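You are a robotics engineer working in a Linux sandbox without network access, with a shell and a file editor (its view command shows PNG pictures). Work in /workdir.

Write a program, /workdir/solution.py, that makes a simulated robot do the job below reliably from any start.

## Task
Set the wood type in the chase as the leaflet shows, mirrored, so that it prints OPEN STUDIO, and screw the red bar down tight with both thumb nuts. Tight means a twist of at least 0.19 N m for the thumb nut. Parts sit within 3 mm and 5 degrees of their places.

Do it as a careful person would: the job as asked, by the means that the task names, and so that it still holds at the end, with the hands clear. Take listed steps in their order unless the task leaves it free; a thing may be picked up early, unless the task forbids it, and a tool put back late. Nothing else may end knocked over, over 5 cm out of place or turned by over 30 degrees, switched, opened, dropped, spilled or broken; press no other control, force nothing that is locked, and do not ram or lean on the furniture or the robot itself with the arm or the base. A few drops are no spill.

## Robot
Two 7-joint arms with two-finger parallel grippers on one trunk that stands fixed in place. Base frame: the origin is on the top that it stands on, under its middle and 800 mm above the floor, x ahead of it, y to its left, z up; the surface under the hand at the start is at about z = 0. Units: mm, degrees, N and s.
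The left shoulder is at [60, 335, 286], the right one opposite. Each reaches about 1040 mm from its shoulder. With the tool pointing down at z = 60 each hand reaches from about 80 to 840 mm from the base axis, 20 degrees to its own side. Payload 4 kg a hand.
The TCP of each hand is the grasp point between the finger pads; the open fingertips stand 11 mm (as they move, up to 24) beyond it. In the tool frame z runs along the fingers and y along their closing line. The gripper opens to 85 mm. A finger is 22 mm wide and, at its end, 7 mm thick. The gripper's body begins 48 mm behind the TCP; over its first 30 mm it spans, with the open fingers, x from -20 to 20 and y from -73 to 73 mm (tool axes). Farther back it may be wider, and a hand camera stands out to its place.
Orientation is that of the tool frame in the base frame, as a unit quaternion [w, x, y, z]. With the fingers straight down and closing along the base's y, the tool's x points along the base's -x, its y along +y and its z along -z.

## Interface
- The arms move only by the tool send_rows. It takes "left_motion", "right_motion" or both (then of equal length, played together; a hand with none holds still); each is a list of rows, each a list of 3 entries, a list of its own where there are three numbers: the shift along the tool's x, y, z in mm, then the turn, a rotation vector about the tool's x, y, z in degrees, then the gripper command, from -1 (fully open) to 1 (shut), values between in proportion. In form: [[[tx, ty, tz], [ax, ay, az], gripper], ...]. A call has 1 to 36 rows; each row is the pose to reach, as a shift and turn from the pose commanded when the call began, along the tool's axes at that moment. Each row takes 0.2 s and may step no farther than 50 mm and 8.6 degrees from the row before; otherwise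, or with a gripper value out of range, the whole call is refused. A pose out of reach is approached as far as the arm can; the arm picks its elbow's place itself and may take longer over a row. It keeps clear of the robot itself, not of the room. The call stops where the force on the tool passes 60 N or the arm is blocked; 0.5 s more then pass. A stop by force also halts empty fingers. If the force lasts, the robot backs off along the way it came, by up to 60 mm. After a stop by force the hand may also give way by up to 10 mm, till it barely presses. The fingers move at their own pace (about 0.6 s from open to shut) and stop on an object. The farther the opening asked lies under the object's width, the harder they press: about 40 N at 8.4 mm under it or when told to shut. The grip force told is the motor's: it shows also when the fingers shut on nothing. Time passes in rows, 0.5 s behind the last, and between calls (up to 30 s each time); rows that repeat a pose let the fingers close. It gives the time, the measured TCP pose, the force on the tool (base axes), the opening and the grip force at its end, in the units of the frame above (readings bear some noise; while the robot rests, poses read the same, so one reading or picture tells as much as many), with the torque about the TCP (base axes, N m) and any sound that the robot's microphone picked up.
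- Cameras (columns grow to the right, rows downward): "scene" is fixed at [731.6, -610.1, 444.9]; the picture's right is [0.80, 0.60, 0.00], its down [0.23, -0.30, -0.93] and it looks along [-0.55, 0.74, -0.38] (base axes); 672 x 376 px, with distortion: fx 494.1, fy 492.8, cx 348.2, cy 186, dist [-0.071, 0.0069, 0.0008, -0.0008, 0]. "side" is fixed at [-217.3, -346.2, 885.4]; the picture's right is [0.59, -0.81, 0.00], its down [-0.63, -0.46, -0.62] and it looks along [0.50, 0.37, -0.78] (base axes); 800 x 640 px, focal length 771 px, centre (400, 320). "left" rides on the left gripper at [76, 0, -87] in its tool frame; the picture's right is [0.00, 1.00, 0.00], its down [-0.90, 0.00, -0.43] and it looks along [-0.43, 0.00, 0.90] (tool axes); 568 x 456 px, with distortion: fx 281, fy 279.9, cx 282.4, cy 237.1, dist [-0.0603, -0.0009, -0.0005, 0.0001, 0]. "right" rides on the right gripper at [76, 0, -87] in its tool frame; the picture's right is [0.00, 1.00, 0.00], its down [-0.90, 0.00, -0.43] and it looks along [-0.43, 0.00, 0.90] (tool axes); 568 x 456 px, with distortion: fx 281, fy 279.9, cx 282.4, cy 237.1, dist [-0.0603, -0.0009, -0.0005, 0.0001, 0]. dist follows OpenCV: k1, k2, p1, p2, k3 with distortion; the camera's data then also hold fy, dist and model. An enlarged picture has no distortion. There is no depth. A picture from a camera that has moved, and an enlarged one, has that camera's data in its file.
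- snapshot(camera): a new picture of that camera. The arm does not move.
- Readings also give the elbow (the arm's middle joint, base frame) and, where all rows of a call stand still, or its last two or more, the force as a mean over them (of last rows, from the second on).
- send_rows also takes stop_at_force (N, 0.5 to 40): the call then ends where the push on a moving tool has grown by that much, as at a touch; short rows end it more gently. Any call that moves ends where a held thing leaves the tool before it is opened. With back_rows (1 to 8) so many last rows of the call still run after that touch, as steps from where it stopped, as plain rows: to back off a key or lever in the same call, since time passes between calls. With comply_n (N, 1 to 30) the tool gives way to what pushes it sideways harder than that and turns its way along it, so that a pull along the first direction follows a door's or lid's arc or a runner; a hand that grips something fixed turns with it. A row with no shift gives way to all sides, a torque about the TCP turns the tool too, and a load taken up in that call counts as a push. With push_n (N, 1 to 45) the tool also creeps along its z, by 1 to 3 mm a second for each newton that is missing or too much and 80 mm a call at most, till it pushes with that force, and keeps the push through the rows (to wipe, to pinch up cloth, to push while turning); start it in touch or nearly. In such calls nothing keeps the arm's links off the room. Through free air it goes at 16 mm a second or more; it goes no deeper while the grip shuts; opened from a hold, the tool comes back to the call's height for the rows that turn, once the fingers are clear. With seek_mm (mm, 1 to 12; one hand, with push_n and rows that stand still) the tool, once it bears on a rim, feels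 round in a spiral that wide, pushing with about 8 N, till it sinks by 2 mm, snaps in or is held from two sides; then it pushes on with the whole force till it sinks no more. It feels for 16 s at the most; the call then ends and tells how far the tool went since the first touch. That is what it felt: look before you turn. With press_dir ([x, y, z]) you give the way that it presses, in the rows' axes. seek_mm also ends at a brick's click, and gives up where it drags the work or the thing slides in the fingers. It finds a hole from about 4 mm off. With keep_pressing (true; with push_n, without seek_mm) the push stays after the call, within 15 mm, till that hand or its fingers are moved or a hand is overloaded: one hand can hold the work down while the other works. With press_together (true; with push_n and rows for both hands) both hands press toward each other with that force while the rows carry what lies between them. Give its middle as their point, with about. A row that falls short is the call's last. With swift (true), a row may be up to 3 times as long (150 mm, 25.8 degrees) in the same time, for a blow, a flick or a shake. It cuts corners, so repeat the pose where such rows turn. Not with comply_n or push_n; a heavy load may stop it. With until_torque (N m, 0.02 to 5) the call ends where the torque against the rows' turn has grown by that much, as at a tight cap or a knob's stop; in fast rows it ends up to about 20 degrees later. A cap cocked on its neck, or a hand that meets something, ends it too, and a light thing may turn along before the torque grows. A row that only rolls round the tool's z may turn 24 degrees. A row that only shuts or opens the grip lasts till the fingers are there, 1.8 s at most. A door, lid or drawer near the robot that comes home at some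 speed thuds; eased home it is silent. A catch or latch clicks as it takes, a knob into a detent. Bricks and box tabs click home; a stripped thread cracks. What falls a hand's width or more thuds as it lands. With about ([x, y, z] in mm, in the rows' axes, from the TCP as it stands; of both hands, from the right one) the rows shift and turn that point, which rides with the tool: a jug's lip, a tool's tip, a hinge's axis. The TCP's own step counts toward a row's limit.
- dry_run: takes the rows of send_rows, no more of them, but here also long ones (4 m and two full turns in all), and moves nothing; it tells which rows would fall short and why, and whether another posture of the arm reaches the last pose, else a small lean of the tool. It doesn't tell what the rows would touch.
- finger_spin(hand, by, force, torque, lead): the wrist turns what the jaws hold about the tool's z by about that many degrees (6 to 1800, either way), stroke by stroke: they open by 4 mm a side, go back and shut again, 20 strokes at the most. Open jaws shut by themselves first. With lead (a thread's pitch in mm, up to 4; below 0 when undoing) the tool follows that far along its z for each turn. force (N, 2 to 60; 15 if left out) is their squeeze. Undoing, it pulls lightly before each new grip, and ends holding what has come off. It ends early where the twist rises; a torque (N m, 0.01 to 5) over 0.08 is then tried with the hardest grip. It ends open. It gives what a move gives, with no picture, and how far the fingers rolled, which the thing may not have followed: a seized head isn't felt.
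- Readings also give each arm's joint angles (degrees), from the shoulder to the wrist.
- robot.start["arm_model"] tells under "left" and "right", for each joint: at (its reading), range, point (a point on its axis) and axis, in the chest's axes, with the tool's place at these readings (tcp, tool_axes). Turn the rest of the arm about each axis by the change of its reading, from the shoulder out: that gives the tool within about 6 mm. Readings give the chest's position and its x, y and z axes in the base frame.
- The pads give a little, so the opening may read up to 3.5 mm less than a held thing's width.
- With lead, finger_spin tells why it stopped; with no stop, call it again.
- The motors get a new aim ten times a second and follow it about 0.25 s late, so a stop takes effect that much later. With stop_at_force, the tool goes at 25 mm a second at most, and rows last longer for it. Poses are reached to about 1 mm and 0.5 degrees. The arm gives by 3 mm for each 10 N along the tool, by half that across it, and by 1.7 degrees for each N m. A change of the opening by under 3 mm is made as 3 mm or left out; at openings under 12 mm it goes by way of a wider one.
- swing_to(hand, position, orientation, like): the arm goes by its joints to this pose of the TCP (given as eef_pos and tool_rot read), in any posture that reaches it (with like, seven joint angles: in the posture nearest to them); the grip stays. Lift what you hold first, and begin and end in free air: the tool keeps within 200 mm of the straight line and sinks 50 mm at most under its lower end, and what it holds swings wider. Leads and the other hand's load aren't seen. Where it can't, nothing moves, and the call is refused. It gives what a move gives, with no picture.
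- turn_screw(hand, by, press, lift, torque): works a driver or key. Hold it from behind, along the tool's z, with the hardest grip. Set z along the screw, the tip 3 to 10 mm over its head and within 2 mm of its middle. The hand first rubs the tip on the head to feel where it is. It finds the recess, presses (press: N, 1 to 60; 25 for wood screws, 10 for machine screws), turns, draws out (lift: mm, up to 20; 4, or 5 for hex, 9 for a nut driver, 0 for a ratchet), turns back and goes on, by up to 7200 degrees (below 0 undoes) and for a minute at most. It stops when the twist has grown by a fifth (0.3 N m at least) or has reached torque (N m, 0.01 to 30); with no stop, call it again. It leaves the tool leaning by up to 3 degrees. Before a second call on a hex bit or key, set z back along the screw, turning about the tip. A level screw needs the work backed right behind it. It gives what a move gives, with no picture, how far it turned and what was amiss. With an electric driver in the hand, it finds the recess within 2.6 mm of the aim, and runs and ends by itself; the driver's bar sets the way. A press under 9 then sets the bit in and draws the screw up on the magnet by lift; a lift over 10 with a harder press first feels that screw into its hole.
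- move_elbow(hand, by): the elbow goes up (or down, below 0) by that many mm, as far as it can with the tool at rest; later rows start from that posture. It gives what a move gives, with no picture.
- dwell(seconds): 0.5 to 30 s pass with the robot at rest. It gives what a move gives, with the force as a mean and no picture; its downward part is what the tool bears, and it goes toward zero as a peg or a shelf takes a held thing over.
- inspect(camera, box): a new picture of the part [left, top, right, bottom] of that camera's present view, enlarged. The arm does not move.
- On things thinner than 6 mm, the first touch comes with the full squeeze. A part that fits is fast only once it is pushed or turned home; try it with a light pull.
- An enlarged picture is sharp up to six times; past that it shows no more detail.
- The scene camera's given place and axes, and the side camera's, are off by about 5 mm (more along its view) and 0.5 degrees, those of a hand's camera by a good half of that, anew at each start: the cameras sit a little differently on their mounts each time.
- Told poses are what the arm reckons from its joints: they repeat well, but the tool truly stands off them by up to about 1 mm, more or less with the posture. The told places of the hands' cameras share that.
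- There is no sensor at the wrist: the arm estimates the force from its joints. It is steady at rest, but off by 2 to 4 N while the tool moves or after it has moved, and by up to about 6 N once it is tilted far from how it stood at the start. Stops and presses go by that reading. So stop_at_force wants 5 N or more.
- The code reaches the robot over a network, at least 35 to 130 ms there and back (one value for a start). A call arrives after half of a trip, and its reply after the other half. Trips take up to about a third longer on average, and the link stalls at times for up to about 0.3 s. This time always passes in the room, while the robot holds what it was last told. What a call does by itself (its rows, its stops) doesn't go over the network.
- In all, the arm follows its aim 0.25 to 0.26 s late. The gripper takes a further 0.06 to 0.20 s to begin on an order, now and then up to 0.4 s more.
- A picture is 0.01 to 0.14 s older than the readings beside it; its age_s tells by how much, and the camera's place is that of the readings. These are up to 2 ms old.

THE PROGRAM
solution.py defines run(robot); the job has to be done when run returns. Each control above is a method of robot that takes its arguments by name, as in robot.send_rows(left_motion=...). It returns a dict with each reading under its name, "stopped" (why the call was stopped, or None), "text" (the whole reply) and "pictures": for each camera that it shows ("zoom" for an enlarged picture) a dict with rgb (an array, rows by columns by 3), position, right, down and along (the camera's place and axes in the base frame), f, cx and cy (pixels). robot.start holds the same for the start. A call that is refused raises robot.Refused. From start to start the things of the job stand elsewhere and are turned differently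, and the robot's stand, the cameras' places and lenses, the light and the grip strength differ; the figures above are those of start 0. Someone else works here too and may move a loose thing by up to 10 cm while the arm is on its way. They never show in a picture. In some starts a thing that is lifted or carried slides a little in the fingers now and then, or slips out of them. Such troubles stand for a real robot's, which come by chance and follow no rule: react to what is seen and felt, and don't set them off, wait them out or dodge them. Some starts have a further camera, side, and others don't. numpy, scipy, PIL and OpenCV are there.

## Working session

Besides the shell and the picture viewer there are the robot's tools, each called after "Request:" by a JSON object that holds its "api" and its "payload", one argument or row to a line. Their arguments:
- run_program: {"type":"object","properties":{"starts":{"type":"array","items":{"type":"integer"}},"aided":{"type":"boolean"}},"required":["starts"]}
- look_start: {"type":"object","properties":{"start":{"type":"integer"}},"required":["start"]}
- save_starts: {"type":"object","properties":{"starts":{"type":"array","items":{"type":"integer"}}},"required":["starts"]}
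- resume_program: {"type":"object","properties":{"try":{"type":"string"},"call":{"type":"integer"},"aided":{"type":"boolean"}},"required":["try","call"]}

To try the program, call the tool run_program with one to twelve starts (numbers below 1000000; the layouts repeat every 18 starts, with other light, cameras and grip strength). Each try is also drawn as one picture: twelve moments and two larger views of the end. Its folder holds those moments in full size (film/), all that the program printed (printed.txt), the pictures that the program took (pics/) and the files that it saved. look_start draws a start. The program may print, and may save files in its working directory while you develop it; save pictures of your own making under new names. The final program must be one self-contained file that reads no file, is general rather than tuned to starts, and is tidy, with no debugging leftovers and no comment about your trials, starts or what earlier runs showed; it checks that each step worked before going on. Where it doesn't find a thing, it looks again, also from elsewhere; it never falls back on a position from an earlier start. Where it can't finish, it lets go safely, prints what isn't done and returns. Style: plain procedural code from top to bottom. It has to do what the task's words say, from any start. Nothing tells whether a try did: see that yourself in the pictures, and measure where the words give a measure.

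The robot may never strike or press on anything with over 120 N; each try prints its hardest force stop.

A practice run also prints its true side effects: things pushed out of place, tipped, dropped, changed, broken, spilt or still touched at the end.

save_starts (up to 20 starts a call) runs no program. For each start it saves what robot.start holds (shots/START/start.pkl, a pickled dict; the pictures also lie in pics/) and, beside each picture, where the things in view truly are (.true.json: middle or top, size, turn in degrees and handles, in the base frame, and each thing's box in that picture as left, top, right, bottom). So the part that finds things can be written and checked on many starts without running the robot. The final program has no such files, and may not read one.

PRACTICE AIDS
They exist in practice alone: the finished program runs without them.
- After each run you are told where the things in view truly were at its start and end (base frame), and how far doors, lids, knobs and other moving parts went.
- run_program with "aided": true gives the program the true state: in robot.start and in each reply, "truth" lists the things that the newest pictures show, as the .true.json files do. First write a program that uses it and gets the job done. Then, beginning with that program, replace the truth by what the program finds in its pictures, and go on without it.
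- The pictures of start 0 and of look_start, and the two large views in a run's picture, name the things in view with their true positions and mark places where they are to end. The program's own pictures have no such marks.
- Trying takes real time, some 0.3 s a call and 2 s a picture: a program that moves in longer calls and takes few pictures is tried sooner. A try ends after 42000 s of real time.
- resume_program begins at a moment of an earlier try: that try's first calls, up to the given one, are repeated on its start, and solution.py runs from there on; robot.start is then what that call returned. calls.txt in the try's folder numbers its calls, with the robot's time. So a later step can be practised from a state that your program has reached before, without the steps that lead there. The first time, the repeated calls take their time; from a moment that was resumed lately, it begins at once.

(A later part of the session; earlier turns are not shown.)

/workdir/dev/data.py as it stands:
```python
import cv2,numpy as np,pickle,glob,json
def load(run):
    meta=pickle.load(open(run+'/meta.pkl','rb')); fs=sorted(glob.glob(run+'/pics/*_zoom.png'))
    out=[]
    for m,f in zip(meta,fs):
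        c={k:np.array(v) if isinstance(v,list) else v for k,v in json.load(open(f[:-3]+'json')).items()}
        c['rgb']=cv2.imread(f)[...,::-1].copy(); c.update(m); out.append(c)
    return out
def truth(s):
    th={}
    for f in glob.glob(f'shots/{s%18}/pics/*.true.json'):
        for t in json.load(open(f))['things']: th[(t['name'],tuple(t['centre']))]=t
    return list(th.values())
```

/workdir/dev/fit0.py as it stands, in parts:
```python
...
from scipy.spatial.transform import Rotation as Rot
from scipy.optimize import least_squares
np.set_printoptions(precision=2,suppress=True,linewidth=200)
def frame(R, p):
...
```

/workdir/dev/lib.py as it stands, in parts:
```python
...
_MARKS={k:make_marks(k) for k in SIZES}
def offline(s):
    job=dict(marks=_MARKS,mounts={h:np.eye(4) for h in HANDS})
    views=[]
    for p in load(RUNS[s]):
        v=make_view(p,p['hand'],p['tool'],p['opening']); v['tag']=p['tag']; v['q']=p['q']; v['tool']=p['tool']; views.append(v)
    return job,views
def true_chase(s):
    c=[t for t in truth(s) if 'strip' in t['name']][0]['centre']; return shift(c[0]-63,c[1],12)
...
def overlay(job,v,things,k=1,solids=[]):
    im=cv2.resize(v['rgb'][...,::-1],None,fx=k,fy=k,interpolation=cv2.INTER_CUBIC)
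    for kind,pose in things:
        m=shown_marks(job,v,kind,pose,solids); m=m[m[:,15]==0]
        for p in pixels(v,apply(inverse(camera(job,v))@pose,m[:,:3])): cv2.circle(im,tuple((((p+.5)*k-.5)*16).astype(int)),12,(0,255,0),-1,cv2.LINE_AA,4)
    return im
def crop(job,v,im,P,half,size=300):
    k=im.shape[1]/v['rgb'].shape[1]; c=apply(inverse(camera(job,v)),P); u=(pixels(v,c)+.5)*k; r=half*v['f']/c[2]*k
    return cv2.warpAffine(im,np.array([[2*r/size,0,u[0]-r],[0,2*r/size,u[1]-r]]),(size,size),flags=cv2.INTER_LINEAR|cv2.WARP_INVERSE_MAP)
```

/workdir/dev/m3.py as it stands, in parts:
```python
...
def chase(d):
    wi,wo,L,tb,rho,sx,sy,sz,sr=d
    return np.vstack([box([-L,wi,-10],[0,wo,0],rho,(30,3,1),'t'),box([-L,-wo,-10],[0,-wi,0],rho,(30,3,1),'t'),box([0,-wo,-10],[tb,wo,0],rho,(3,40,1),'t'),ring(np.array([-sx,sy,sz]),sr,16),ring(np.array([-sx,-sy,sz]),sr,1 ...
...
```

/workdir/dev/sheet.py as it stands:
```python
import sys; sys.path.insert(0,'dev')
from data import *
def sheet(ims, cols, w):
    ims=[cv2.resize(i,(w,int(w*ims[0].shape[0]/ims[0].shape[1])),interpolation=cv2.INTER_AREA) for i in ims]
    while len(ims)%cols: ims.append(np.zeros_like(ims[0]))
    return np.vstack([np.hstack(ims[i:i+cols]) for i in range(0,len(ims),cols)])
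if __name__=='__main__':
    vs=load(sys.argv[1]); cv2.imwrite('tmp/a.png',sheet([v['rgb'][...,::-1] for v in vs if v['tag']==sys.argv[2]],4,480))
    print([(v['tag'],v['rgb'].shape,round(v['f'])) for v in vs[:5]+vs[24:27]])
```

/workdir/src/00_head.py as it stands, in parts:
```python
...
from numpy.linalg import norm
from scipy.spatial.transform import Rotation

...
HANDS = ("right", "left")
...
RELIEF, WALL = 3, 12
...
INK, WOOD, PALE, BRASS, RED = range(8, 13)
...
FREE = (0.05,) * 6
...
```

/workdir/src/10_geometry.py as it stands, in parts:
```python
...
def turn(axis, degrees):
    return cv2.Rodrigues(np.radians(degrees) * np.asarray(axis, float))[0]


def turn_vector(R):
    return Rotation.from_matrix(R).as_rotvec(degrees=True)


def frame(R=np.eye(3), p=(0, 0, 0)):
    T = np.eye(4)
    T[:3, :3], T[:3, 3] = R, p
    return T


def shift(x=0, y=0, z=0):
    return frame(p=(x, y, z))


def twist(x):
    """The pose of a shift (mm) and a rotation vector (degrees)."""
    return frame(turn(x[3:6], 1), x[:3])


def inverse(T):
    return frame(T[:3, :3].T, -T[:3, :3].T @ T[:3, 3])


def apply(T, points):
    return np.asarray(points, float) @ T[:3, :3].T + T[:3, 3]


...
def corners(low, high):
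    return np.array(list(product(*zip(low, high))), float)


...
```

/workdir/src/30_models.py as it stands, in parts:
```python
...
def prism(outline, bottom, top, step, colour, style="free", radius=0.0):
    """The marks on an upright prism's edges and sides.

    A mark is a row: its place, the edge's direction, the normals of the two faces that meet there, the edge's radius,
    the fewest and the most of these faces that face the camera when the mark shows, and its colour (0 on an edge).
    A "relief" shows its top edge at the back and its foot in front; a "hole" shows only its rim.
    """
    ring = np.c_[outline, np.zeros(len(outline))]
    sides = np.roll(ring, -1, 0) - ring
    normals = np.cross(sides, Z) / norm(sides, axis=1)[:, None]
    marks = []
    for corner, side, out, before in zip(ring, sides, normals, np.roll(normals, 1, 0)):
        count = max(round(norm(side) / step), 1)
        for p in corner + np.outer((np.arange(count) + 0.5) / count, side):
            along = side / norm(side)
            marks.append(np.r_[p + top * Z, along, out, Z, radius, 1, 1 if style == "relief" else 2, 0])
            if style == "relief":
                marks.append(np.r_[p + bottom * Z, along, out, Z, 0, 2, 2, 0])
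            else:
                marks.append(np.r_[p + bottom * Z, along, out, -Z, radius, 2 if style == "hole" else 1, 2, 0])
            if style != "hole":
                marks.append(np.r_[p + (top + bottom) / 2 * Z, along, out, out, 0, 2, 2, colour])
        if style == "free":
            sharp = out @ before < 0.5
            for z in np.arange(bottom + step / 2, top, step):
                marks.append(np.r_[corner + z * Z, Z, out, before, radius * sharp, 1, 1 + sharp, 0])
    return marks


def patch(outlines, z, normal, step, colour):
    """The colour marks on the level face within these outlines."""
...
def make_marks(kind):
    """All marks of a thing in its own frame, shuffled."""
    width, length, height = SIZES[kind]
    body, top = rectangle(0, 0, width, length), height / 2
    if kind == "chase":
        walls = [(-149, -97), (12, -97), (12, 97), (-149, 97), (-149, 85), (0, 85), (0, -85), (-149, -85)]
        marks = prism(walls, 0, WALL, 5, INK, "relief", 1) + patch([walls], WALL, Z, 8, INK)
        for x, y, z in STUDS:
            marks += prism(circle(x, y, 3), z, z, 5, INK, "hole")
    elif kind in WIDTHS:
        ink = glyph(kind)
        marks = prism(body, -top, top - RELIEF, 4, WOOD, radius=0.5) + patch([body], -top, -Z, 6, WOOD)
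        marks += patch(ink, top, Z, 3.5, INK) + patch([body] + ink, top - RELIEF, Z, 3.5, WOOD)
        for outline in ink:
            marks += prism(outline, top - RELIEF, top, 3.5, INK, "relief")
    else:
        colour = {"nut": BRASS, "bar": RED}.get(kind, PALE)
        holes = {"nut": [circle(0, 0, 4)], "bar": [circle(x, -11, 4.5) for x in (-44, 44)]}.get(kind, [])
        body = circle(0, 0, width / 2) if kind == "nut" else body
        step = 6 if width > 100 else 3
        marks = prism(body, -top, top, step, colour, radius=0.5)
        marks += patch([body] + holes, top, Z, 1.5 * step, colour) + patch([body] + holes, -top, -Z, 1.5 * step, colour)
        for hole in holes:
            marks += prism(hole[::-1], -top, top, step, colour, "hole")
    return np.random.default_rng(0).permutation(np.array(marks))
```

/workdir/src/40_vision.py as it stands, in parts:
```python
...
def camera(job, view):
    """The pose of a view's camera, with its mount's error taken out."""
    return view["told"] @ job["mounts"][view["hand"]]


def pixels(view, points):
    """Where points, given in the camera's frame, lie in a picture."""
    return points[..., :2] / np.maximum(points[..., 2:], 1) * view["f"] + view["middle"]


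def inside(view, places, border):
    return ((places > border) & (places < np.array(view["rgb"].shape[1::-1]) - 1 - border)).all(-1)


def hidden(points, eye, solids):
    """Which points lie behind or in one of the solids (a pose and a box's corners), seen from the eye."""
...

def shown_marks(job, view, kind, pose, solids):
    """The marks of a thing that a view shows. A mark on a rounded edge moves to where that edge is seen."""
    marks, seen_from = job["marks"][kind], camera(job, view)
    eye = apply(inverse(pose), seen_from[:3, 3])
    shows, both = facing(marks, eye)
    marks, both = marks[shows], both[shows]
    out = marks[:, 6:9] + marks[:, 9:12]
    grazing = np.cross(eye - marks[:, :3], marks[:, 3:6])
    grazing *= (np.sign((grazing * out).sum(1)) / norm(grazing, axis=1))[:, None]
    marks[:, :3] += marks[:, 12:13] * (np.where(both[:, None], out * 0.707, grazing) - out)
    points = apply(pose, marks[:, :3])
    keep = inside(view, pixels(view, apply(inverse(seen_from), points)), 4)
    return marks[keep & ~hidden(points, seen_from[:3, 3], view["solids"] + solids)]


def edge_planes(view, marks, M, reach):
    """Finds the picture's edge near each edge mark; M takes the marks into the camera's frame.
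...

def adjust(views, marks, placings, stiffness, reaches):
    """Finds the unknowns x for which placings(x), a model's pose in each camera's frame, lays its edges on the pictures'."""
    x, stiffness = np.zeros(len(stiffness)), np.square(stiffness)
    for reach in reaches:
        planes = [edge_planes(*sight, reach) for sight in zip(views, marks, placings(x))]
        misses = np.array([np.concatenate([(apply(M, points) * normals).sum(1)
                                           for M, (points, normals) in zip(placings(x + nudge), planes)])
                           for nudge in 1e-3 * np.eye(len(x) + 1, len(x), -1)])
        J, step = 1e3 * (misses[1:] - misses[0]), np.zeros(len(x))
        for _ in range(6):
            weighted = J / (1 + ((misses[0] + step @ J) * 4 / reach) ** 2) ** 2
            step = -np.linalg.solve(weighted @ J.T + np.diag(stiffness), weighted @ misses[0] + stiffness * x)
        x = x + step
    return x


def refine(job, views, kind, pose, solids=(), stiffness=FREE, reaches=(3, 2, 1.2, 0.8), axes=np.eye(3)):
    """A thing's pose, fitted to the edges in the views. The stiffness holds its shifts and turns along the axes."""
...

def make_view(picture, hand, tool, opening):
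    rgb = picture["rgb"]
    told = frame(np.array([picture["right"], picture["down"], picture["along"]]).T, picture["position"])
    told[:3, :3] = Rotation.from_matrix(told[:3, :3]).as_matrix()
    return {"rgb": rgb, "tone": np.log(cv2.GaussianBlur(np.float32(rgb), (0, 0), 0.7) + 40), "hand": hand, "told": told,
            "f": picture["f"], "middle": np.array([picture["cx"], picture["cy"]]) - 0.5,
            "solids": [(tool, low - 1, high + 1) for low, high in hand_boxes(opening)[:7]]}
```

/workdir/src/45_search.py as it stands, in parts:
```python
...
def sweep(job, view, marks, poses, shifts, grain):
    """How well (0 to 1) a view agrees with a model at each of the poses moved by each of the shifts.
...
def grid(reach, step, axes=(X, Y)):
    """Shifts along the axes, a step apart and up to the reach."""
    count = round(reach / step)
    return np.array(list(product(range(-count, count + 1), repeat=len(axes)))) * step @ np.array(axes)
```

View /workdir/tmp/a.png

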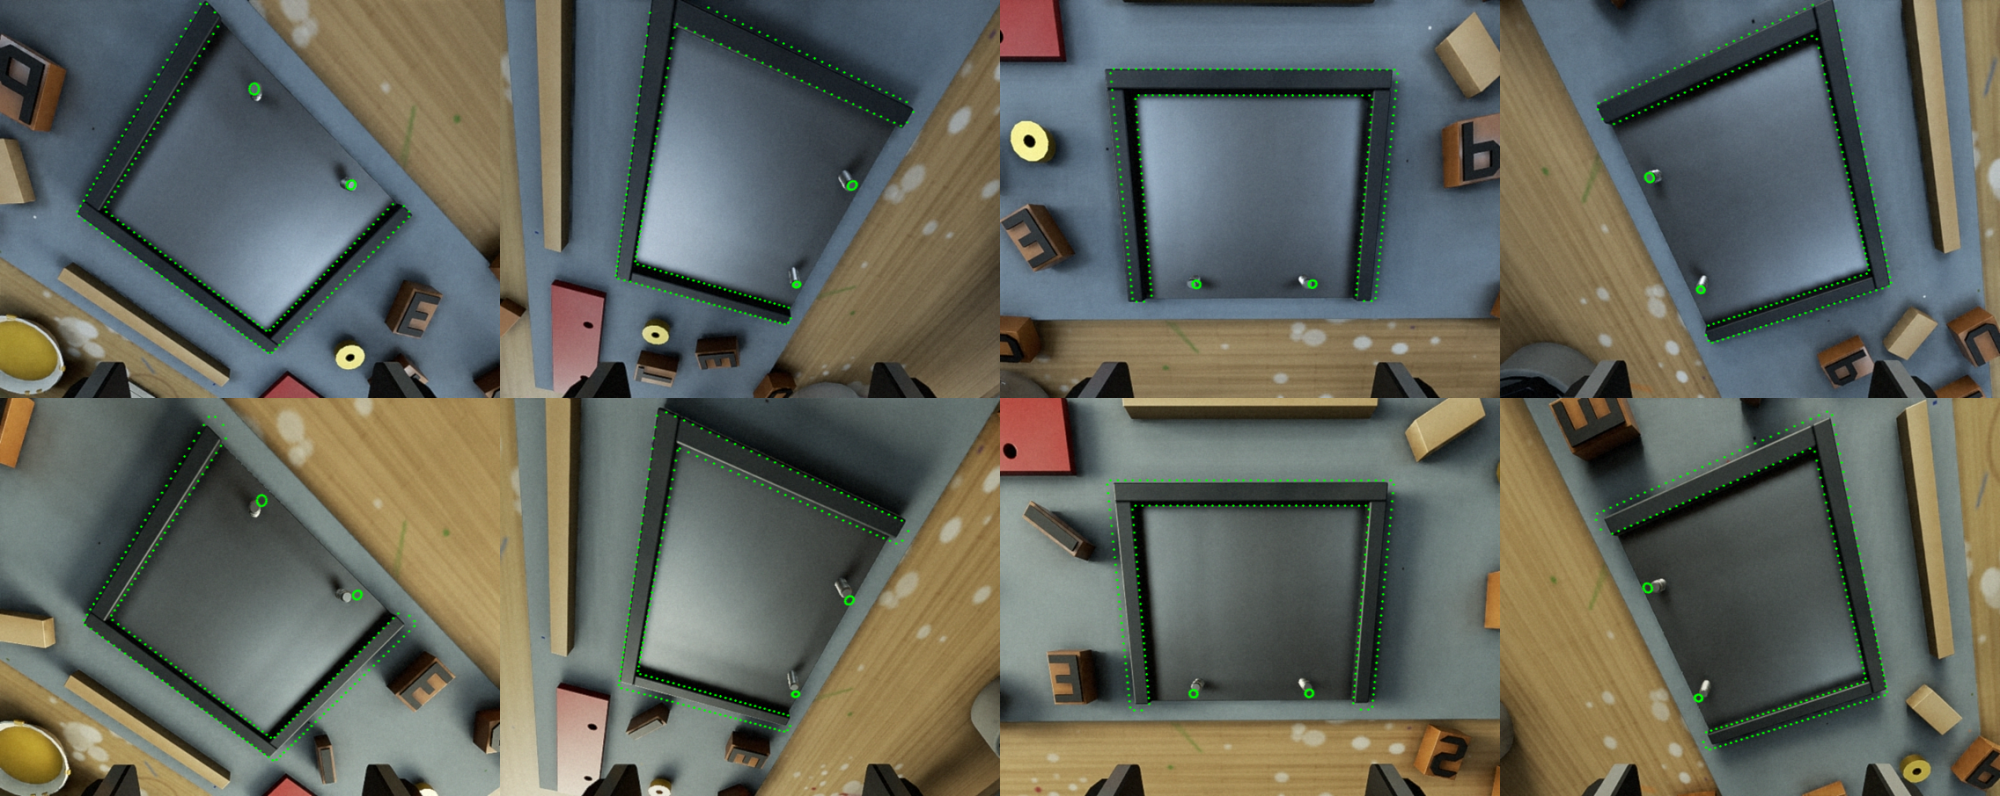

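```bash
cd /workdir && python3 - <<'EOF'
import re
p='src/30_models.py'; s=open(p).read()
s=s.replace('''        marks = prism(walls, 0, WALL, 5, INK, "relief", 1) + patch([walls], WALL, Z, 8, INK)
''','''        marks = prism(walls, 0, WALL, 4, INK, "wall", 1) + patch([walls], WALL, Z, 8, INK)
''')
s=s.replace('''            marks.append(np.r_[p + top * Z, along, out, Z, radius, 1, 1 if style == "relief" else 2, 0])
            if style == "relief":
                marks.append(np.r_[p + bottom * Z, along, out, Z, 0, 2, 2, 0])
            else:
                marks.append(np.r_[p + bottom * Z, along, out, -Z, radius, 2 if style == "hole" else 1, 2, 0])
            if style != "hole":
                marks.append(np.r_[p + (top + bottom) / 2 * Z, along, out, out, 0, 2, 2, colour])
''','''            marks.append(np.r_[p + top * Z, along, out, Z, radius, 1, 1 if style in ("wall", "relief") else 2, 0])
            if style == "relief":
                marks.append(np.r_[p + bottom * Z, along, out, Z, 0, 2, 2, 0])
            elif style != "wall":
                marks.append(np.r_[p + bottom * Z, along, out, -Z, radius, 2 if style == "hole" else 1, 2, 0])
            if style != "hole":
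                marks.append(np.r_[p + (top + bottom) / 2 * Z, along, out, out, 0, 2, 2, colour])
''')
s=s.replace('''    A "relief" shows its top edge at the back and its foot in front; a "hole" shows only its rim.''','''    A dark "wall" shows only its far top edge, a "relief" also its near foot, and a "hole" only its rim.''')
open(p,'w').write(s)
p='src/40_vision.py'; s=open(p).read()
s=s.replace('def adjust(views, marks, placings, stiffness, reaches):','def adjust(views, marks, placings, stiffness, reaches, first=None):')
s=s.replace('''        planes = [edge_planes(*sight, reach) for sight in zip(views, marks, placings(x))]
''','''        planes = [edge_planes(*sight, reach) for sight in zip(views, marks, first or placings(x))]
''')
s=s.replace('''        J, step = 1e3 * (misses[1:] - misses[0]), np.zeros(len(x))
        for _ in range(6):
            weighted = J / (1 + ((misses[0] + step @ J) * 4 / reach) ** 2) ** 2
''','''        J, step = 1e3 * (misses[1:] - misses[0]), np.zeros(len(x))
        for width in reach * np.array([50 if first else 0.5, 0.5, 0.25, 0.25, 0.25, 0.25]):
            weighted = J / (1 + ((misses[0] + step @ J) / width) ** 2) ** 2
''')
s=s.replace("        x = x + step\n","        x, first = x + step, None\n")
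open(p,'w').write(s)
EOF
cat > /tmp/t.py <<'EOF'
exec(open('dev/lib.py').read())
cal={}
for s in range(18):
    job,views=offline(s); job['chase']=C=true_chase(s); t=time.time()
    mid=apply(C,(-70,0,12))
    cv=[v for v in views if v['tag'] in('chase','tile') and inside(v,pixels(v,apply(inverse(v['told'])@C,corners((-100,-70,12),(10,70,12)))),0).all() and not hidden(mid[None],v['told'][:3,3],v['solids'])[0]]
    sh=grid(10,2); first=[]; keep=[]
    for v in cv:
        poses=np.array([shift(*(d*v['told'][:3,2]))@C@shift(-70)@frame(turn(Z,a))@shift(70) for d in (-10,-5,0,5,10) for a in (-1,0,1)])
        sc=sweep(job,v,_MARKS['chase'],poses,sh,1.2); i,j=np.unravel_index(sc.argmax(),sc.shape)
        if sc.max()>.35: keep.append(v); first.append(inverse(v['told'])@refine(job,[v],'chase',shift(*sh[j])@poses[i],reaches=(2,1.5,1),stiffness=(.05,.05,.05,1,1,.05)))
    cv=keep
    marks=[shown_marks(job,v,'chase',C,[]) for v in cv]; before=[inverse(v['told'])@C for v in cv]; own=[6 if v['hand']=='right' else 13 for v in cv]
    for fs in (100,.01):
        pl=lambda x:[np.diag([1+x[k+6]/100,1+x[k+6]/100,1,1])@inverse(twist(x[k:k+6]))@M@twist(x[:6]) for k,M in zip(own,before)]
        x=adjust(cv,marks,pl,(.01,.01,.3,100,100,.01)+(.1,.1,.05,.5,.5,.5,fs)*2,(2,2,1.2,.8,.6),first)
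        r=[]
        for v,m,M in zip(cv,marks,pl(x)):
            P,N=edge_planes(v,m,M,.8); r.append(np.median(abs((apply(M,P)*N).sum(1))))
        print(s,len(cv),x[[0,1,2,5]],x[6:13],x[13:],'%.2f %.2f'%(np.mean(r),max(r)))
EOF
python3 /tmp/t.py
```

```text
0 12 [ 1.39 -0.02 -2.44 -0.39] [ 4.23 -4.35  1.44 -0.56 -0.48 -0.06 -0.  ] [ 0.72  0.59  1.86 -0.27 -0.36  0.13 -0.  ] 0.28 0.71
0 12 [ 1.3  -0.17 -2.43 -0.46] [ 5.01 -4.86 -3.32 -0.66 -0.66  0.02  2.12] [ 0.95  0.78  3.11 -0.23 -0.42  0.19 -0.46] 0.28 0.75
1 11 [ 1.59 -1.25 -0.9  -0.01] [-2.08  0.3   2.73  0.09 -0.16 -0.16 -0.  ] [-2.13 -0.75 -0.44  0.37 -0.13  0.08 -0.  ] 0.19 0.42
1 11 [ 1.59 -1.25 -0.87  0.01] [-2.16  0.4   3.06  0.1  -0.14 -0.18 -0.15] [-1.23 -1.63  1.63  0.21 -0.29 -0.   -0.99] 0.18 0.39
2 14 [ 0.95  0.71 -3.15  0.2 ] [-0.72 -2.86  0.17  0.04  0.37 -0.21  0.  ] [-2.64 -3.68  1.53 -0.58 -0.03 -0.25  0.  ] 0.19 0.52
2 14 [ 1.    0.76 -1.69  0.14] [-1.06 -1.56 -1.61  0.17  0.42 -0.16  0.27] [-1.   -1.84 -3.47 -0.39 -0.31 -0.19  1.34] 0.14 0.31
3 12 [ 0.99 -1.13 -2.79 -0.19] [ 1.66 -0.64  3.16 -0.33 -0.78 -0.15 -0.  ] [ 3.16 -0.24  2.85 -0.43 -0.16 -0.35  0.  ] 0.19 0.41
3 12 [ 0.99 -1.63 -2.08 -0.52] [ 1.44 -2.18 -2.98 -0.66 -0.87  0.21  2.18] [ 3.72  2.37  1.98 -0.01 -0.33 -0.06  0.21] 0.18 0.45
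4 15 [ 1.83 -0.78 -2.55 -0.05] [-0.57 -2.78 -4.04 -0.28  0.08  0.4   0.  ] [-1.65 -5.16  3.08 -0.51  0.09 -0.05  0.  ] 0.23 0.62
4 15 [ 1.68 -0.76 -2.97  0.13] [-0.67 -2.16 -4.93 -0.16  0.15  0.21  0.63] [-0.7  -5.8   3.27 -0.54  0.01 -0.29  0.43] 0.24 0.50
5 12 [ 1.93 -1.24 -0.06 -0.19] [-1.57  0.88 -3.66 -0.43 -0.45  0.41 -0.  ] [ -1.01   1.63 -12.46   0.3   -0.03   0.36  -0.  ] 0.14 0.42
5 12 [ 1.96 -0.93 -0.4   0.03] [-1.28  0.71 -3.24 -0.47 -0.42  0.16 -0.09] [-2.5  -0.17 -8.5  -0.    0.32  0.08 -1.52] 0.15 0.31
6 14 [ 1.85 -0.32  2.63  0.1 ] [ 0.52  4.01 -0.59 -0.02  0.12 -0.23  0.  ] [-0.23 -2.98 -4.17 -0.69  0.36 -0.36 -0.  ] 0.23 0.88
6 14 [ 1.51 -1.11  3.63  0.07] [-1.55  4.53  1.19 -0.09  0.33 -0.08 -0.48] [ 1.19 -4.82 -8.83 -1.18  0.21 -0.35  1.06] 0.26 0.67
7 14 [-0.06 -0.18 -0.17  0.07] [-1.4  -0.77  1.59 -0.49  0.31  0.31  0.  ] [ 4.8   4.26 -5.16 -0.15 -0.34  0.05 -0.  ] 0.23 0.60
7 14 [-0.1  -0.03  0.29  0.08] [-1.41 -0.26  1.09 -0.43  0.31  0.3   0.08] [ 2.84  6.26  0.41  0.15 -0.05  0.13 -1.73] 0.19 0.93
8 15 [ 1.59 -0.27 -1.86 -0.02] [ 3.65 -0.25  4.3  -0.13 -0.15 -0.09  0.  ] [-1.47 -0.01 -0.58 -0.35  0.03  0.12  0.  ] 0.18 0.64
8 15 [ 1.7  -0.32 -2.13 -0.12] [ 3.61 -0.17  3.54 -0.07 -0.12 -0.03  0.5 ] [-1.2   0.58 -1.69 -0.24 -0.04  0.15  0.51] 0.17 0.65
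9 12 [ 1.33  0.35 -1.26  0.17] [ 0.66  2.82 -5.71  0.28  0.1   0.11  0.  ] [ 4.9   1.42 -4.08 -0.05 -0.83 -0.16 -0.  ] 0.26 0.60
9 12 [ 1.3   0.81 -0.76  0.49] [ 0.76  2.32 -6.24  0.13  0.15 -0.18 -0.11] [-3.   -0.7   8.17 -0.45  0.86  0.03 -4.3 ] 0.21 0.63
10 15 [ 1.18 -0.55  0.37  0.28] [ 9.95 -3.08  3.31 -0.34 -0.96 -0.51  0.  ] [ 2.48  0.99 -4.9  -0.56 -0.03 -0.12  0.  ] 0.21 0.77
10 15 [ 1.17 -0.8   0.12  0.09] [ 9.26 -1.32 -0.53  0.   -0.84 -0.38  1.76] [ 2.93  1.52 -5.88 -0.44 -0.15  0.01  0.59] 0.17 0.69
11 11 [ 1.67 -0.52 -1.5  -0.12] [ 3.75  0.08  7.49  0.35 -0.19  0.3   0.  ] [-3.93 -4.77 -1.39 -0.46  0.65  0.64  0.  ] 0.31 0.78
11 11 [ 1.61 -0.14 -1.49  0.22] [ 3.52 -0.06  7.77  0.33 -0.04 -0.   -0.06] [-2.2  -1.85  1.29 -0.01  0.6  -0.06 -1.38] 0.27 0.71
12 11 [ 1.61 -0.95 -1.9   0.32] [-2.65  0.67  3.66  0.23  0.01 -0.11  0.  ] [-0.98 -1.83 -2.83 -0.32  0.29 -0.42 -0.  ] 0.16 0.31
12 11 [ 1.6  -1.   -1.83  0.25] [-2.85  0.68  3.28  0.22  0.02 -0.03  0.1 ] [-0.74 -1.92 -0.97 -0.35  0.22 -0.36 -0.84] 0.15 0.23
13 11 [ 1.13  0.68 -0.03  0.64] [-4.71  0.48 -7.43  0.82  0.83 -0.24 -0.  ] [ 1.68  2.04 -1.1  -0.03  0.17 -0.5  -0.  ] 0.16 0.38
13 11 [ 1.12  0.07 -0.35  0.22] [-5.26 -0.49 -8.25  0.64  0.81  0.22  0.32] [ 2.77  1.3   8.53 -0.13 -0.15 -0.19 -3.97] 0.20 0.51
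14 15 [0.57 0.09 0.54 0.25] [-5.38  2.14 -2.85  0.34  0.09 -0.07 -0.  ] [-0.02  0.56  2.28  0.08 -0.09 -0.21  0.  ] 0.19 0.40
14 15 [ 0.54 -0.15  0.06  0.06] [-3.01  1.64  1.32  0.39 -0.23 -0.01 -0.88] [ 1.23 -0.38  3.41 -0.13 -0.41 -0.05 -0.54] 0.26 1.33
15 11 [ 1.63 -0.75 -3.83  0.02] [-1.97 -1.84  2.65  0.09 -0.22 -0.13  0.  ] [-1.31 -1.58  3.45 -0.08  0.3  -0.06  0.  ] 0.22 0.66
15 11 [ 1.7  -0.23 -3.04  0.44] [-2.91 -0.13  5.31  0.36  0.07 -0.46 -1.39] [-2.37 -2.52  0.2  -0.34  0.55 -0.37  1.29] 0.19 0.34
16 10 [ 0.55 -0.58 -0.56  0.17] [-0.88  3.11 -3.9   0.74  0.08 -0.38 -0.  ] [-2.54 -0.42  0.13 -0.09 -0.05 -0.52  0.  ] 0.16 0.46
16 10 [ 0.54 -0.1   0.15  0.49] [-0.49  3.58 -2.53  0.76  0.06 -0.67 -0.89] [-3.67 -0.74  4.09 -0.21  0.29 -0.82 -2.17] 0.16 0.35
17 12 [ 0.31 -0.16  0.2   0.25] [ 0.27  1.37  0.    0.17  0.14 -0.18  0.  ] [ 3.64 -0.89 -0.52  0.19 -0.3  -0.33  0.  ] 0.17 0.57
17 12 [ 0.33 -0.28  0.28  0.14] [-0.29  0.96  1.24  0.08  0.21 -0.06 -0.63] [ 3.68 -0.6  -0.07  0.25 -0.35 -0.23 -0.19] 0.18 0.58
```

```bash
cd /workdir && cat > /tmp/t.py <<'EOF'
exec(open('dev/lib.py').read())
s=int(sys.argv[1])
job,views=offline(s); job['chase']=C=true_chase(s); t=time.time()
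mid=apply(C,(-70,0,12))
cv=[v for v in views if v['tag'] in('chase','tile') and inside(v,pixels(v,apply(inverse(v['told'])@C,corners((-100,-70,12),(10,70,12)))),0).all() and not hidden(mid[None],v['told'][:3,3],v['solids'])[0]]
sh=grid(10,2); ims=[]
for v in cv:
    poses=np.array([shift(*(d*v['told'][:3,2]))@C@shift(-70)@frame(turn(Z,a))@shift(70) for d in (-10,-5,0,5,10) for a in (-1,0,1)])
    sc=sweep(job,v,_MARKS['chase'],poses,sh,1.2); i,j=np.unravel_index(sc.argmax(),sc.shape)
    p=refine(job,[v],'chase',shift(*sh[j])@poses[i],reaches=(2,1.5,1),stiffness=(.05,.05,.05,1,1,.05))
    print(v['hand'],v['tag'],'%.2f'%sc.max(),p[:3,3]-C[:3,3],turn_vector(p[:3,:3]))
    ims.append(crop(job,v,overlay(job,v,[('chase',p)],2),mid,125,640))
cv2.imwrite('tmp/a.png',sheet(ims[:6],3,640))
EOF
python3 /tmp/t.py 0
```

```text
left tile 0.42 [-0.24 -3.69 -1.25] [ 0.01  0.03 -0.13]
left tile 0.47 [-0.3  -3.73 -1.43] [ 0.13  0.04 -0.17]
left chase 0.45 [-2.08 -2.25 -1.11] [-0.31 -0.03 -0.17]
left chase 0.48 [ 1.49 -4.11 -0.93] [ 0.26  0.08 -0.04]
left chase 0.48 [ 3.68 -0.25 -0.31] [-0.41 -0.05 -0.2 ]
left chase 0.48 [ 1.93  2.   -1.44] [-0.47 -0.41 -0.19]
right tile 0.47 [1.04 1.97 0.66] [-0.13 -0.77  0.02]
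right tile 0.46 [1.08 2.01 0.91] [ 0.06 -0.57 -0.06]
right chase 0.48 [ 1.64 -1.53 -1.57] [-0.01 -0.28 -0.26]
right chase 0.46 [-0.18  1.4   0.62] [-0.22 -0.64 -0.11]
right chase 0.49 [ 0.98  2.74 -1.16] [-0.34 -0.13 -0.28]
right chase 0.46 [ 3.43  2.53 -1.21] [-0.27  0.05 -0.22]
```

View /workdir/tmp/a.png

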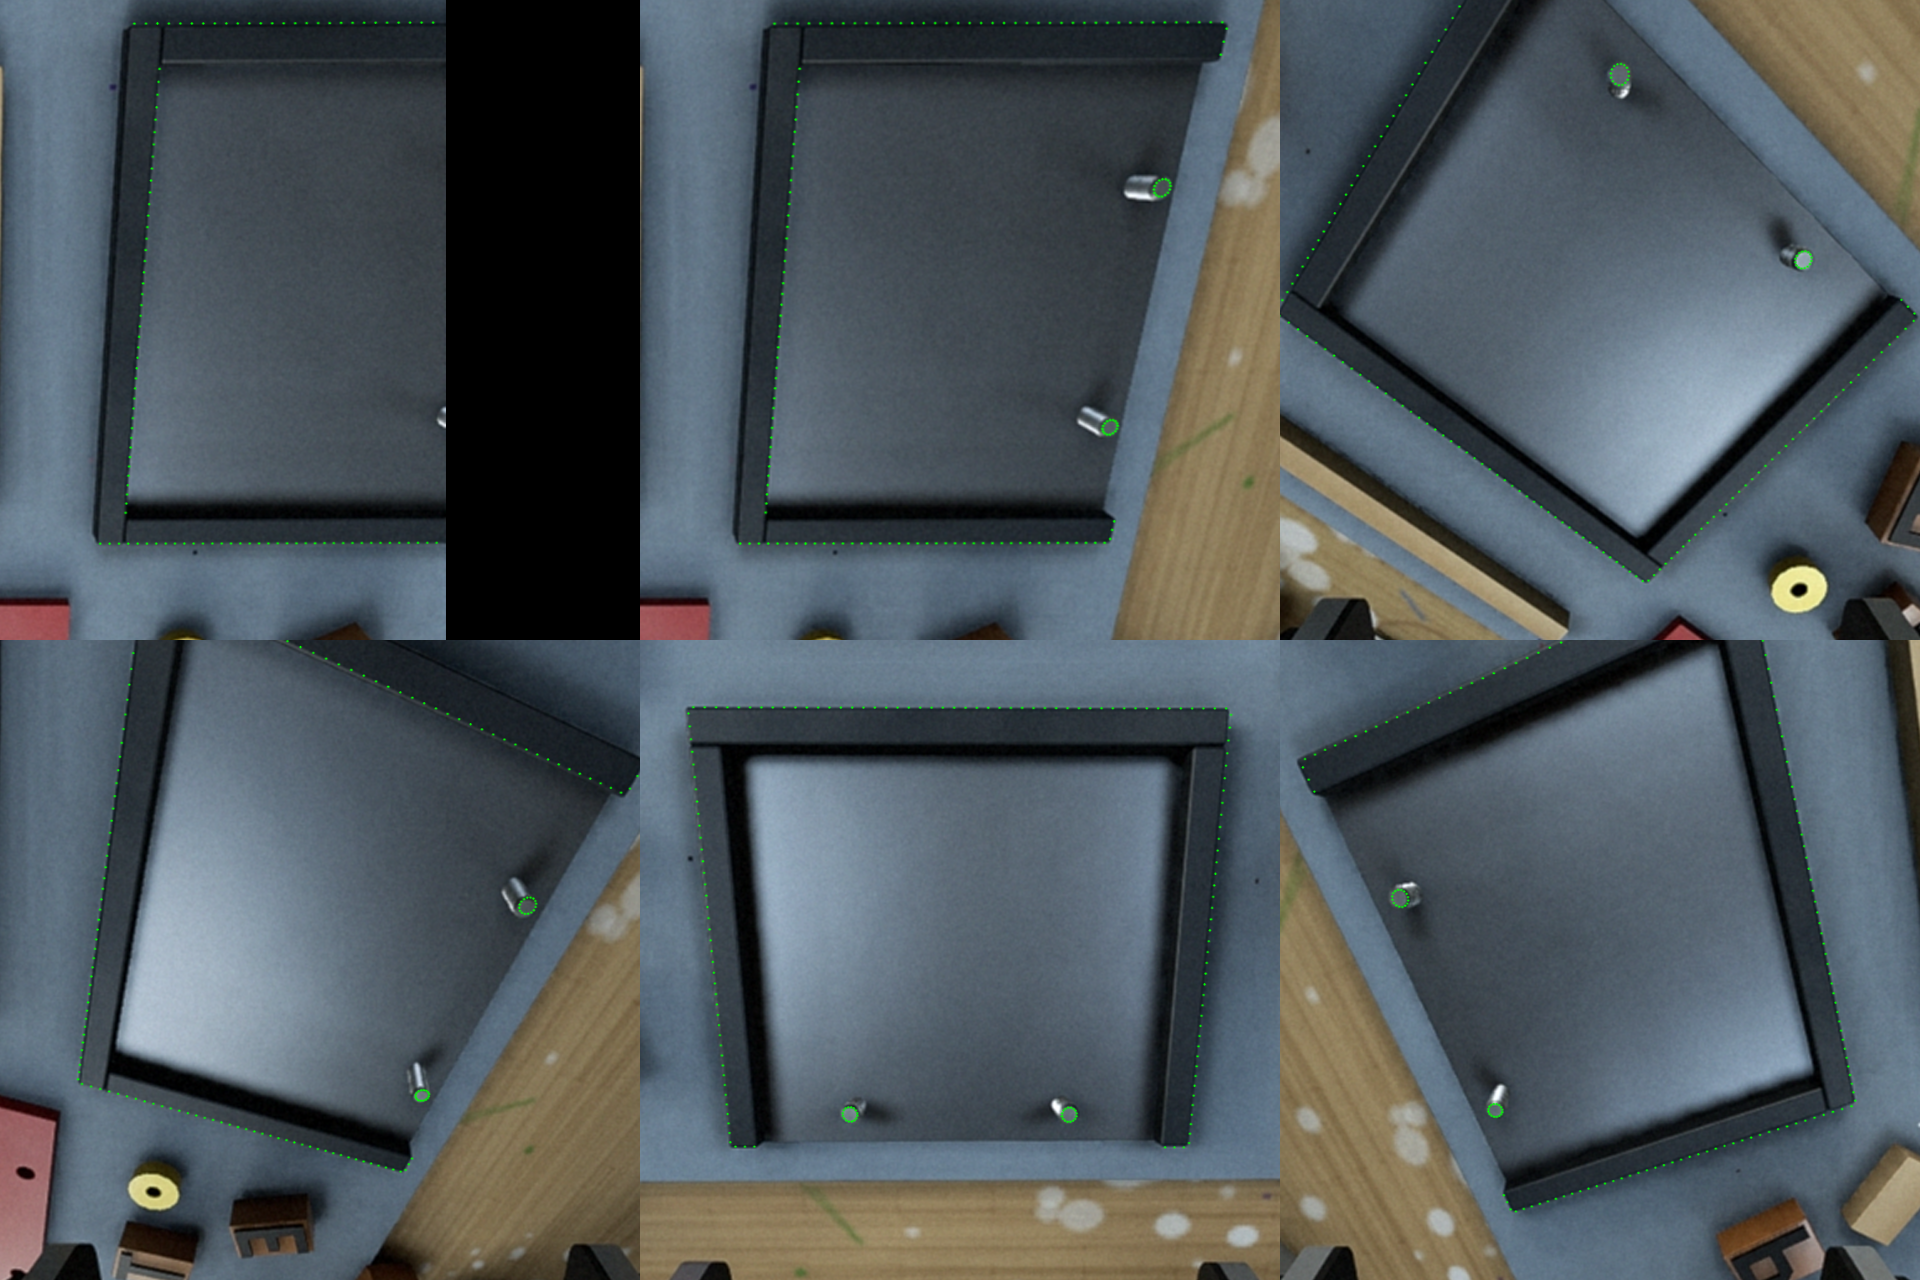

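```bash
cd /workdir && python3 - <<'EOF'
p='src/30_models.py'; s=open(p).read()
s=s.replace('''        marks = prism(walls, 0, WALL, 4, INK, "wall", 1) + patch([walls], WALL, Z, 8, INK)
''','''        marks = prism(walls, -3, WALL, 7, INK, radius=1) + patch([walls], WALL, Z, 8, INK)
        marks = [mark for mark in marks if mark[2] == WALL or abs(mark[1]) > 90 or mark[0] > 6]
''')
s=s.replace('''1, 1 if style in ("wall", "relief") else 2, 0])''','''1, 1 if style == "relief" else 2, 0])''').replace('''            elif style != "wall":''','''            else:''')
s=s.replace('''    A dark "wall" shows only its far top edge, a "relief" also its near foot, and a "hole" only its rim.''','''    A dark "relief" shows only its far top edge and its near foot, and a "hole" only its rim.''')
open(p,'w').write(s)
p='src/40_vision.py'; s=open(p).read()
a=s.index('def adjust('); b=s.index('def make_view(')
s=s[:a]+'''def refine(job, views, marks, pose, solids=(), stiffness=FREE, reaches=(3, 2, 1.2, 0.8), axes=np.eye(3)):
    """A model's pose, fitted to the edges in the views. The stiffness holds its shifts and turns along the axes."""
    shown = [shown_marks(job, view, marks, pose, solids) for view in views]
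    pivot = frame(axes, apply(pose, marks[:, :3].mean(0)))
    cameras = [inverse(pivot) @ camera(job, view) for view in views]
    placed, moved, stiffness = inverse(pivot) @ pose, np.zeros(6), np.square(stiffness)
    for reach in reaches:
        J, misses = [], []
        for view, seen, C in zip(views, shown, cameras):
            points, normals = edge_planes(view, seen, inverse(C) @ placed, reach)
            points, normals = apply(placed, points), normals @ C[:3, :3].T
            J.append(np.c_[normals, np.radians(np.cross(points, normals))])
            misses.append(((points - C[:3, 3]) * normals).sum(1))
        J, misses, step = np.vstack(J), np.concatenate(misses), np.zeros(6)
        for width in reach / np.array([2, 3, 4, 4, 4, 4]):
            weighted = J.T / (1 + ((misses + J @ step) / width) ** 2) ** 2
            step = -np.linalg.solve(weighted @ J + np.diag(stiffness), weighted @ misses + stiffness * moved)
        placed, moved = twist(step) @ placed, moved + step
    return pivot @ placed


'''+s[b:]
s=s.replace('def shown_marks(job, view, kind, pose, solids):','def shown_marks(job, view, marks, pose, solids):').replace('    marks, seen_from = job["marks"][kind], camera(job, view)\n','    seen_from = camera(job, view)\n').replace('view["solids"] + solids)','[*view["solids"], *solids])')
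open(p,'w').write(s)
p='dev/lib.py'; s=open(p).read()
s=s.replace("shown_marks(job,v,kind,pose,solids)","shown_marks(job,v,job['marks'][kind],pose,solids)")
open(p,'w').write(s)
p='src/00_head.py'; s=open(p).read()
s=s.replace("from scipy.spatial.transform","from scipy.optimize import least_squares\nfrom scipy.spatial.transform")
open(p,'w').write(s)
EOF
cat > src/50_calibrate.py <<'EOF'


def calibrate(job, views):
    """Fits the chase's pose and the errors of both cameras' mounts to what each view alone makes of the chase."""
    marks, shifts, middle = job["marks"]["chase"], grid(10, 2), shift(-70, 0, WALL)
    start, sights = job["chase"] @ middle, []
    for view in views:
        poses = np.array([frame(p=depth * view["told"][:3, 2]) @ start @ frame(turn(Z, yaw)) @ inverse(middle)
                          for depth, yaw in product(range(-12, 13, 4), (-2, -1, 0, 1, 2))])
        scores = sweep(job, view, marks[:400], poses, shifts, 1.2)
        i, k = np.unravel_index(scores.argmax(), scores.shape)
        pose = refine(job, [view], marks, frame(p=shifts[k]) @ poses[i], stiffness=(0.05, 0.05, 0.05, 2, 2, 0.05))
        if scores.max() > 0.3:
            sights.append((view, inverse(camera(job, view)) @ pose @ middle))

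    def misses(x):
        mounts = dict(zip(HANDS, map(twist, x[6:].reshape(2, 6))))
        errors = [inverse(start @ twist(x[:6])) @ view["told"] @ mounts[view["hand"]] @ M for view, M in sights]
        errors = [np.r_[E[:3, 3], turn_vector(E[:3, :3])] / (0.5, 0.5, 0.8, 0.5, 0.5, 0.12) for E in errors]
        return np.r_[np.ravel(errors), x / ((50, 50, 0.5, 0.01, 0.01, 10) + (3, 3, 6, 0.3, 0.3, 0.3) * 2)]

    fit = least_squares(misses, np.zeros(18), loss="soft_l1")
    job["chase"] = start @ twist(fit.x[:6]) @ inverse(middle)
    job["mounts"] = dict(zip(HANDS, map(twist, fit.x[6:].reshape(2, 6))))
    return fit
EOF
cat > /tmp/t.py <<'EOF'
exec(open('dev/lib.py').read())
cal={}
for s in range(18):
    job,views=offline(s); job['chase']=C=true_chase(s); t=time.time()
    mid=apply(C,(-70,0,12))
    cv=[v for v in views if v['tag'] in('chase','tile') and inside(v,pixels(v,apply(inverse(v['told'])@C,corners((-120,-70,12),(10,70,12)))),0).all() and not hidden(mid[None],v['told'][:3,3],v['solids'])[0]]
    f=calibrate(job,cv); x=f.x; r=f.fun[:-18].reshape(-1,6)*(0.5, 0.5, 0.8, 0.5, 0.5, 0.12)
    print(s,'%.1fs'%(time.time()-t),len(r),len(cv),x[[0,1,2,5]],x[6:12],x[12:],'rms',np.sqrt((r**2).mean(0)),'mean',r.mean(0)[2:5])
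    cal[s]=(job['chase'],job['mounts'])
pickle.dump(cal,open('tmp/cal.pkl','wb'))
EOF
python3 /tmp/t.py
```

```text
0 0.3s 11 11 [ 1.03  0.94 -0.13 -0.25] [ 3.09  0.08 -2.67 -0.05 -0.26 -0.02] [ 0.29  2.83  0.31 -0.11 -0.23  0.19] rms [0.56 0.52 1.05 0.13 0.14 0.05] mean [0.05 0.05 0.04]
1 0.2s 11 11 [ 1.39 -0.44  0.05 -0.2 ] [-2.98  0.77  1.46  0.09 -0.08  0.09] [-2.09 -2.09 -1.68  0.02 -0.18  0.21] rms [0.34 0.53 1.31 0.1  0.07 0.12] mean [-0.26  0.06 -0.03]
2 0.3s 13 13 [ 0.53  0.43 -0.22 -0.05] [ 0.4  -1.97 -1.46  0.03  0.15 -0.07] [-3.09 -0.33  0.21 -0.01 -0.04  0.15] rms [0.36 0.76 0.8  0.06 0.07 0.05] mean [ 0.06  0.02 -0.01]
3 0.3s 11 11 [ 1.75  0.46 -0.42 -0.28] [-1.41  3.21 -2.24  0.08 -0.25  0.29] [ 0.42  3.48  2.7   0.02  0.04 -0.1 ] rms [1.01 1.37 3.78 0.07 0.09 0.04] mean [-1.46  0.02 -0.  ]
4 0.3s 13 13 [ 1.56 -0.54 -0.25  0.11] [ 0.22 -0.57 -5.85 -0.09  0.05  0.12] [-0.91 -1.67  1.98 -0.06  0.05 -0.11] rms [0.62 3.65 2.15 0.09 0.08 0.04] mean [ 0.45 -0.07 -0.03]
5 0.2s 10 10 [ 1.58  0.12 -0.26  0.1 ] [-2.85  2.12 -2.85 -0.13 -0.18  0.09] [-1.08 -0.73 -9.48  0.02 -0.    0.04] rms [0.46 0.63 1.38 0.13 0.07 0.05] mean [-0.16  0.01  0.05]
6 0.3s 13 13 [ 1.15  0.21  0.11 -0.09] [-0.8   1.59  1.63 -0.12  0.09  0.  ] [-0.1  -0.21 -1.52  0.14  0.24  0.02] rms [0.98 3.31 2.94 0.11 0.15 0.06] mean [-0.26 -0.08  0.01]
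7 0.3s 13 13 [0.5  0.32 0.1  0.21] [-0.38  1.37  1.25 -0.14  0.23  0.08] [ 2.7   5.01 -6.55 -0.12 -0.06 -0.03] rms [0.75 0.57 0.41 0.11 0.15 0.05] mean [ 0.05 -0.03 -0.04]
8 0.3s 13 13 [ 1.41  0.11 -0.32 -0.1 ] [ 2.54  0.94  3.36 -0.05 -0.05  0.02] [-1.02  2.   -1.74 -0.18 -0.02  0.12] rms [0.28 0.52 0.35 0.1  0.06 0.08] mean [-0.06  0.04  0.  ]
9 0.3s 10 10 [ 1.91  0.51 -0.21  0.21] [ 1.28  0.77 -6.69 -0.16  0.09  0.11] [-0.29  1.44 -2.4   0.03  0.24 -0.03] rms [0.93 0.94 0.51 0.14 0.14 0.08] mean [-0.06  0.01  0.02]
10 0.3s 13 13 [ 1.78  0.19 -0.04  0.  ] [ 4.13 -4.13  8.94  0.05 -0.12  0.17] [ 2.29  2.34 -3.51 -0.26 -0.18  0.19] rms [0.49 0.63 0.52 0.18 0.11 0.05] mean [-0.01  0.11  0.01]
11 0.3s 13 13 [ 2.43 -0.02 -0.05  0.43] [ 2.39 -1.04  6.65 -0.05  0.22 -0.09] [-1.27 -1.2  -5.26  0.02  0.35 -0.23] rms [1.01 4.18 1.61 0.14 0.14 0.06] mean [ 0.45 -0.09 -0.05]
12 0.3s 11 11 [ 1.32 -0.21 -0.09  0.06] [-2.48  0.12  2.41  0.1  -0.15  0.13] [-0.36  0.98 -4.65  0.06  0.16 -0.17] rms [0.36 0.52 1.39 0.11 0.08 0.05] mean [-0.27  0.01 -0.  ]
13 0.3s 11 11 [0.91 0.53 0.1  0.25] [-1.81 -3.26 -7.25  0.28  0.24 -0.12] [ 1.45  2.99 -0.87  0.2   0.11 -0.04] rms [0.45 0.53 0.94 0.17 0.12 0.07] mean [-0.13 -0.   -0.05]
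14 0.3s 13 13 [0.47 0.32 0.11 0.01] [-4.01  0.43 -2.35  0.11 -0.15  0.15] [-0.65 -0.07  3.13 -0.07 -0.15  0.13] rms [0.58 2.86 1.83 0.14 0.08 0.05] mean [ 0.45  0.1  -0.01]
15 0.2s 9 9 [ 1.23  0.07 -0.03  0.02] [-4.07 -0.68 -1.12  0.07  0.01 -0.  ] [-0.85  1.4  -0.41  0.1   0.18 -0.01] rms [0.72 0.5  0.95 0.11 0.09 0.12] mean [-0.12  0.04 -0.01]
16 0.3s 10 10 [ 0.52 -0.69  0.19 -0.21] [-1.06  0.4  -5.8   0.17 -0.13  0.06] [-2.74  0.63 -0.5   0.14 -0.09 -0.08] rms [0.31 1.21 1.28 0.12 0.1  0.03] mean [-0.06  0.03 -0.02]
17 0.2s 11 11 [0.49 0.38 0.16 0.02] [ 0.47  1.09 -0.88  0.15  0.08  0.05] [ 1.55 -2.23 -0.43  0.04 -0.13  0.12] rms [0.46 0.84 0.9  0.13 0.12 0.05] mean [-0.12  0.01 -0.08]
```

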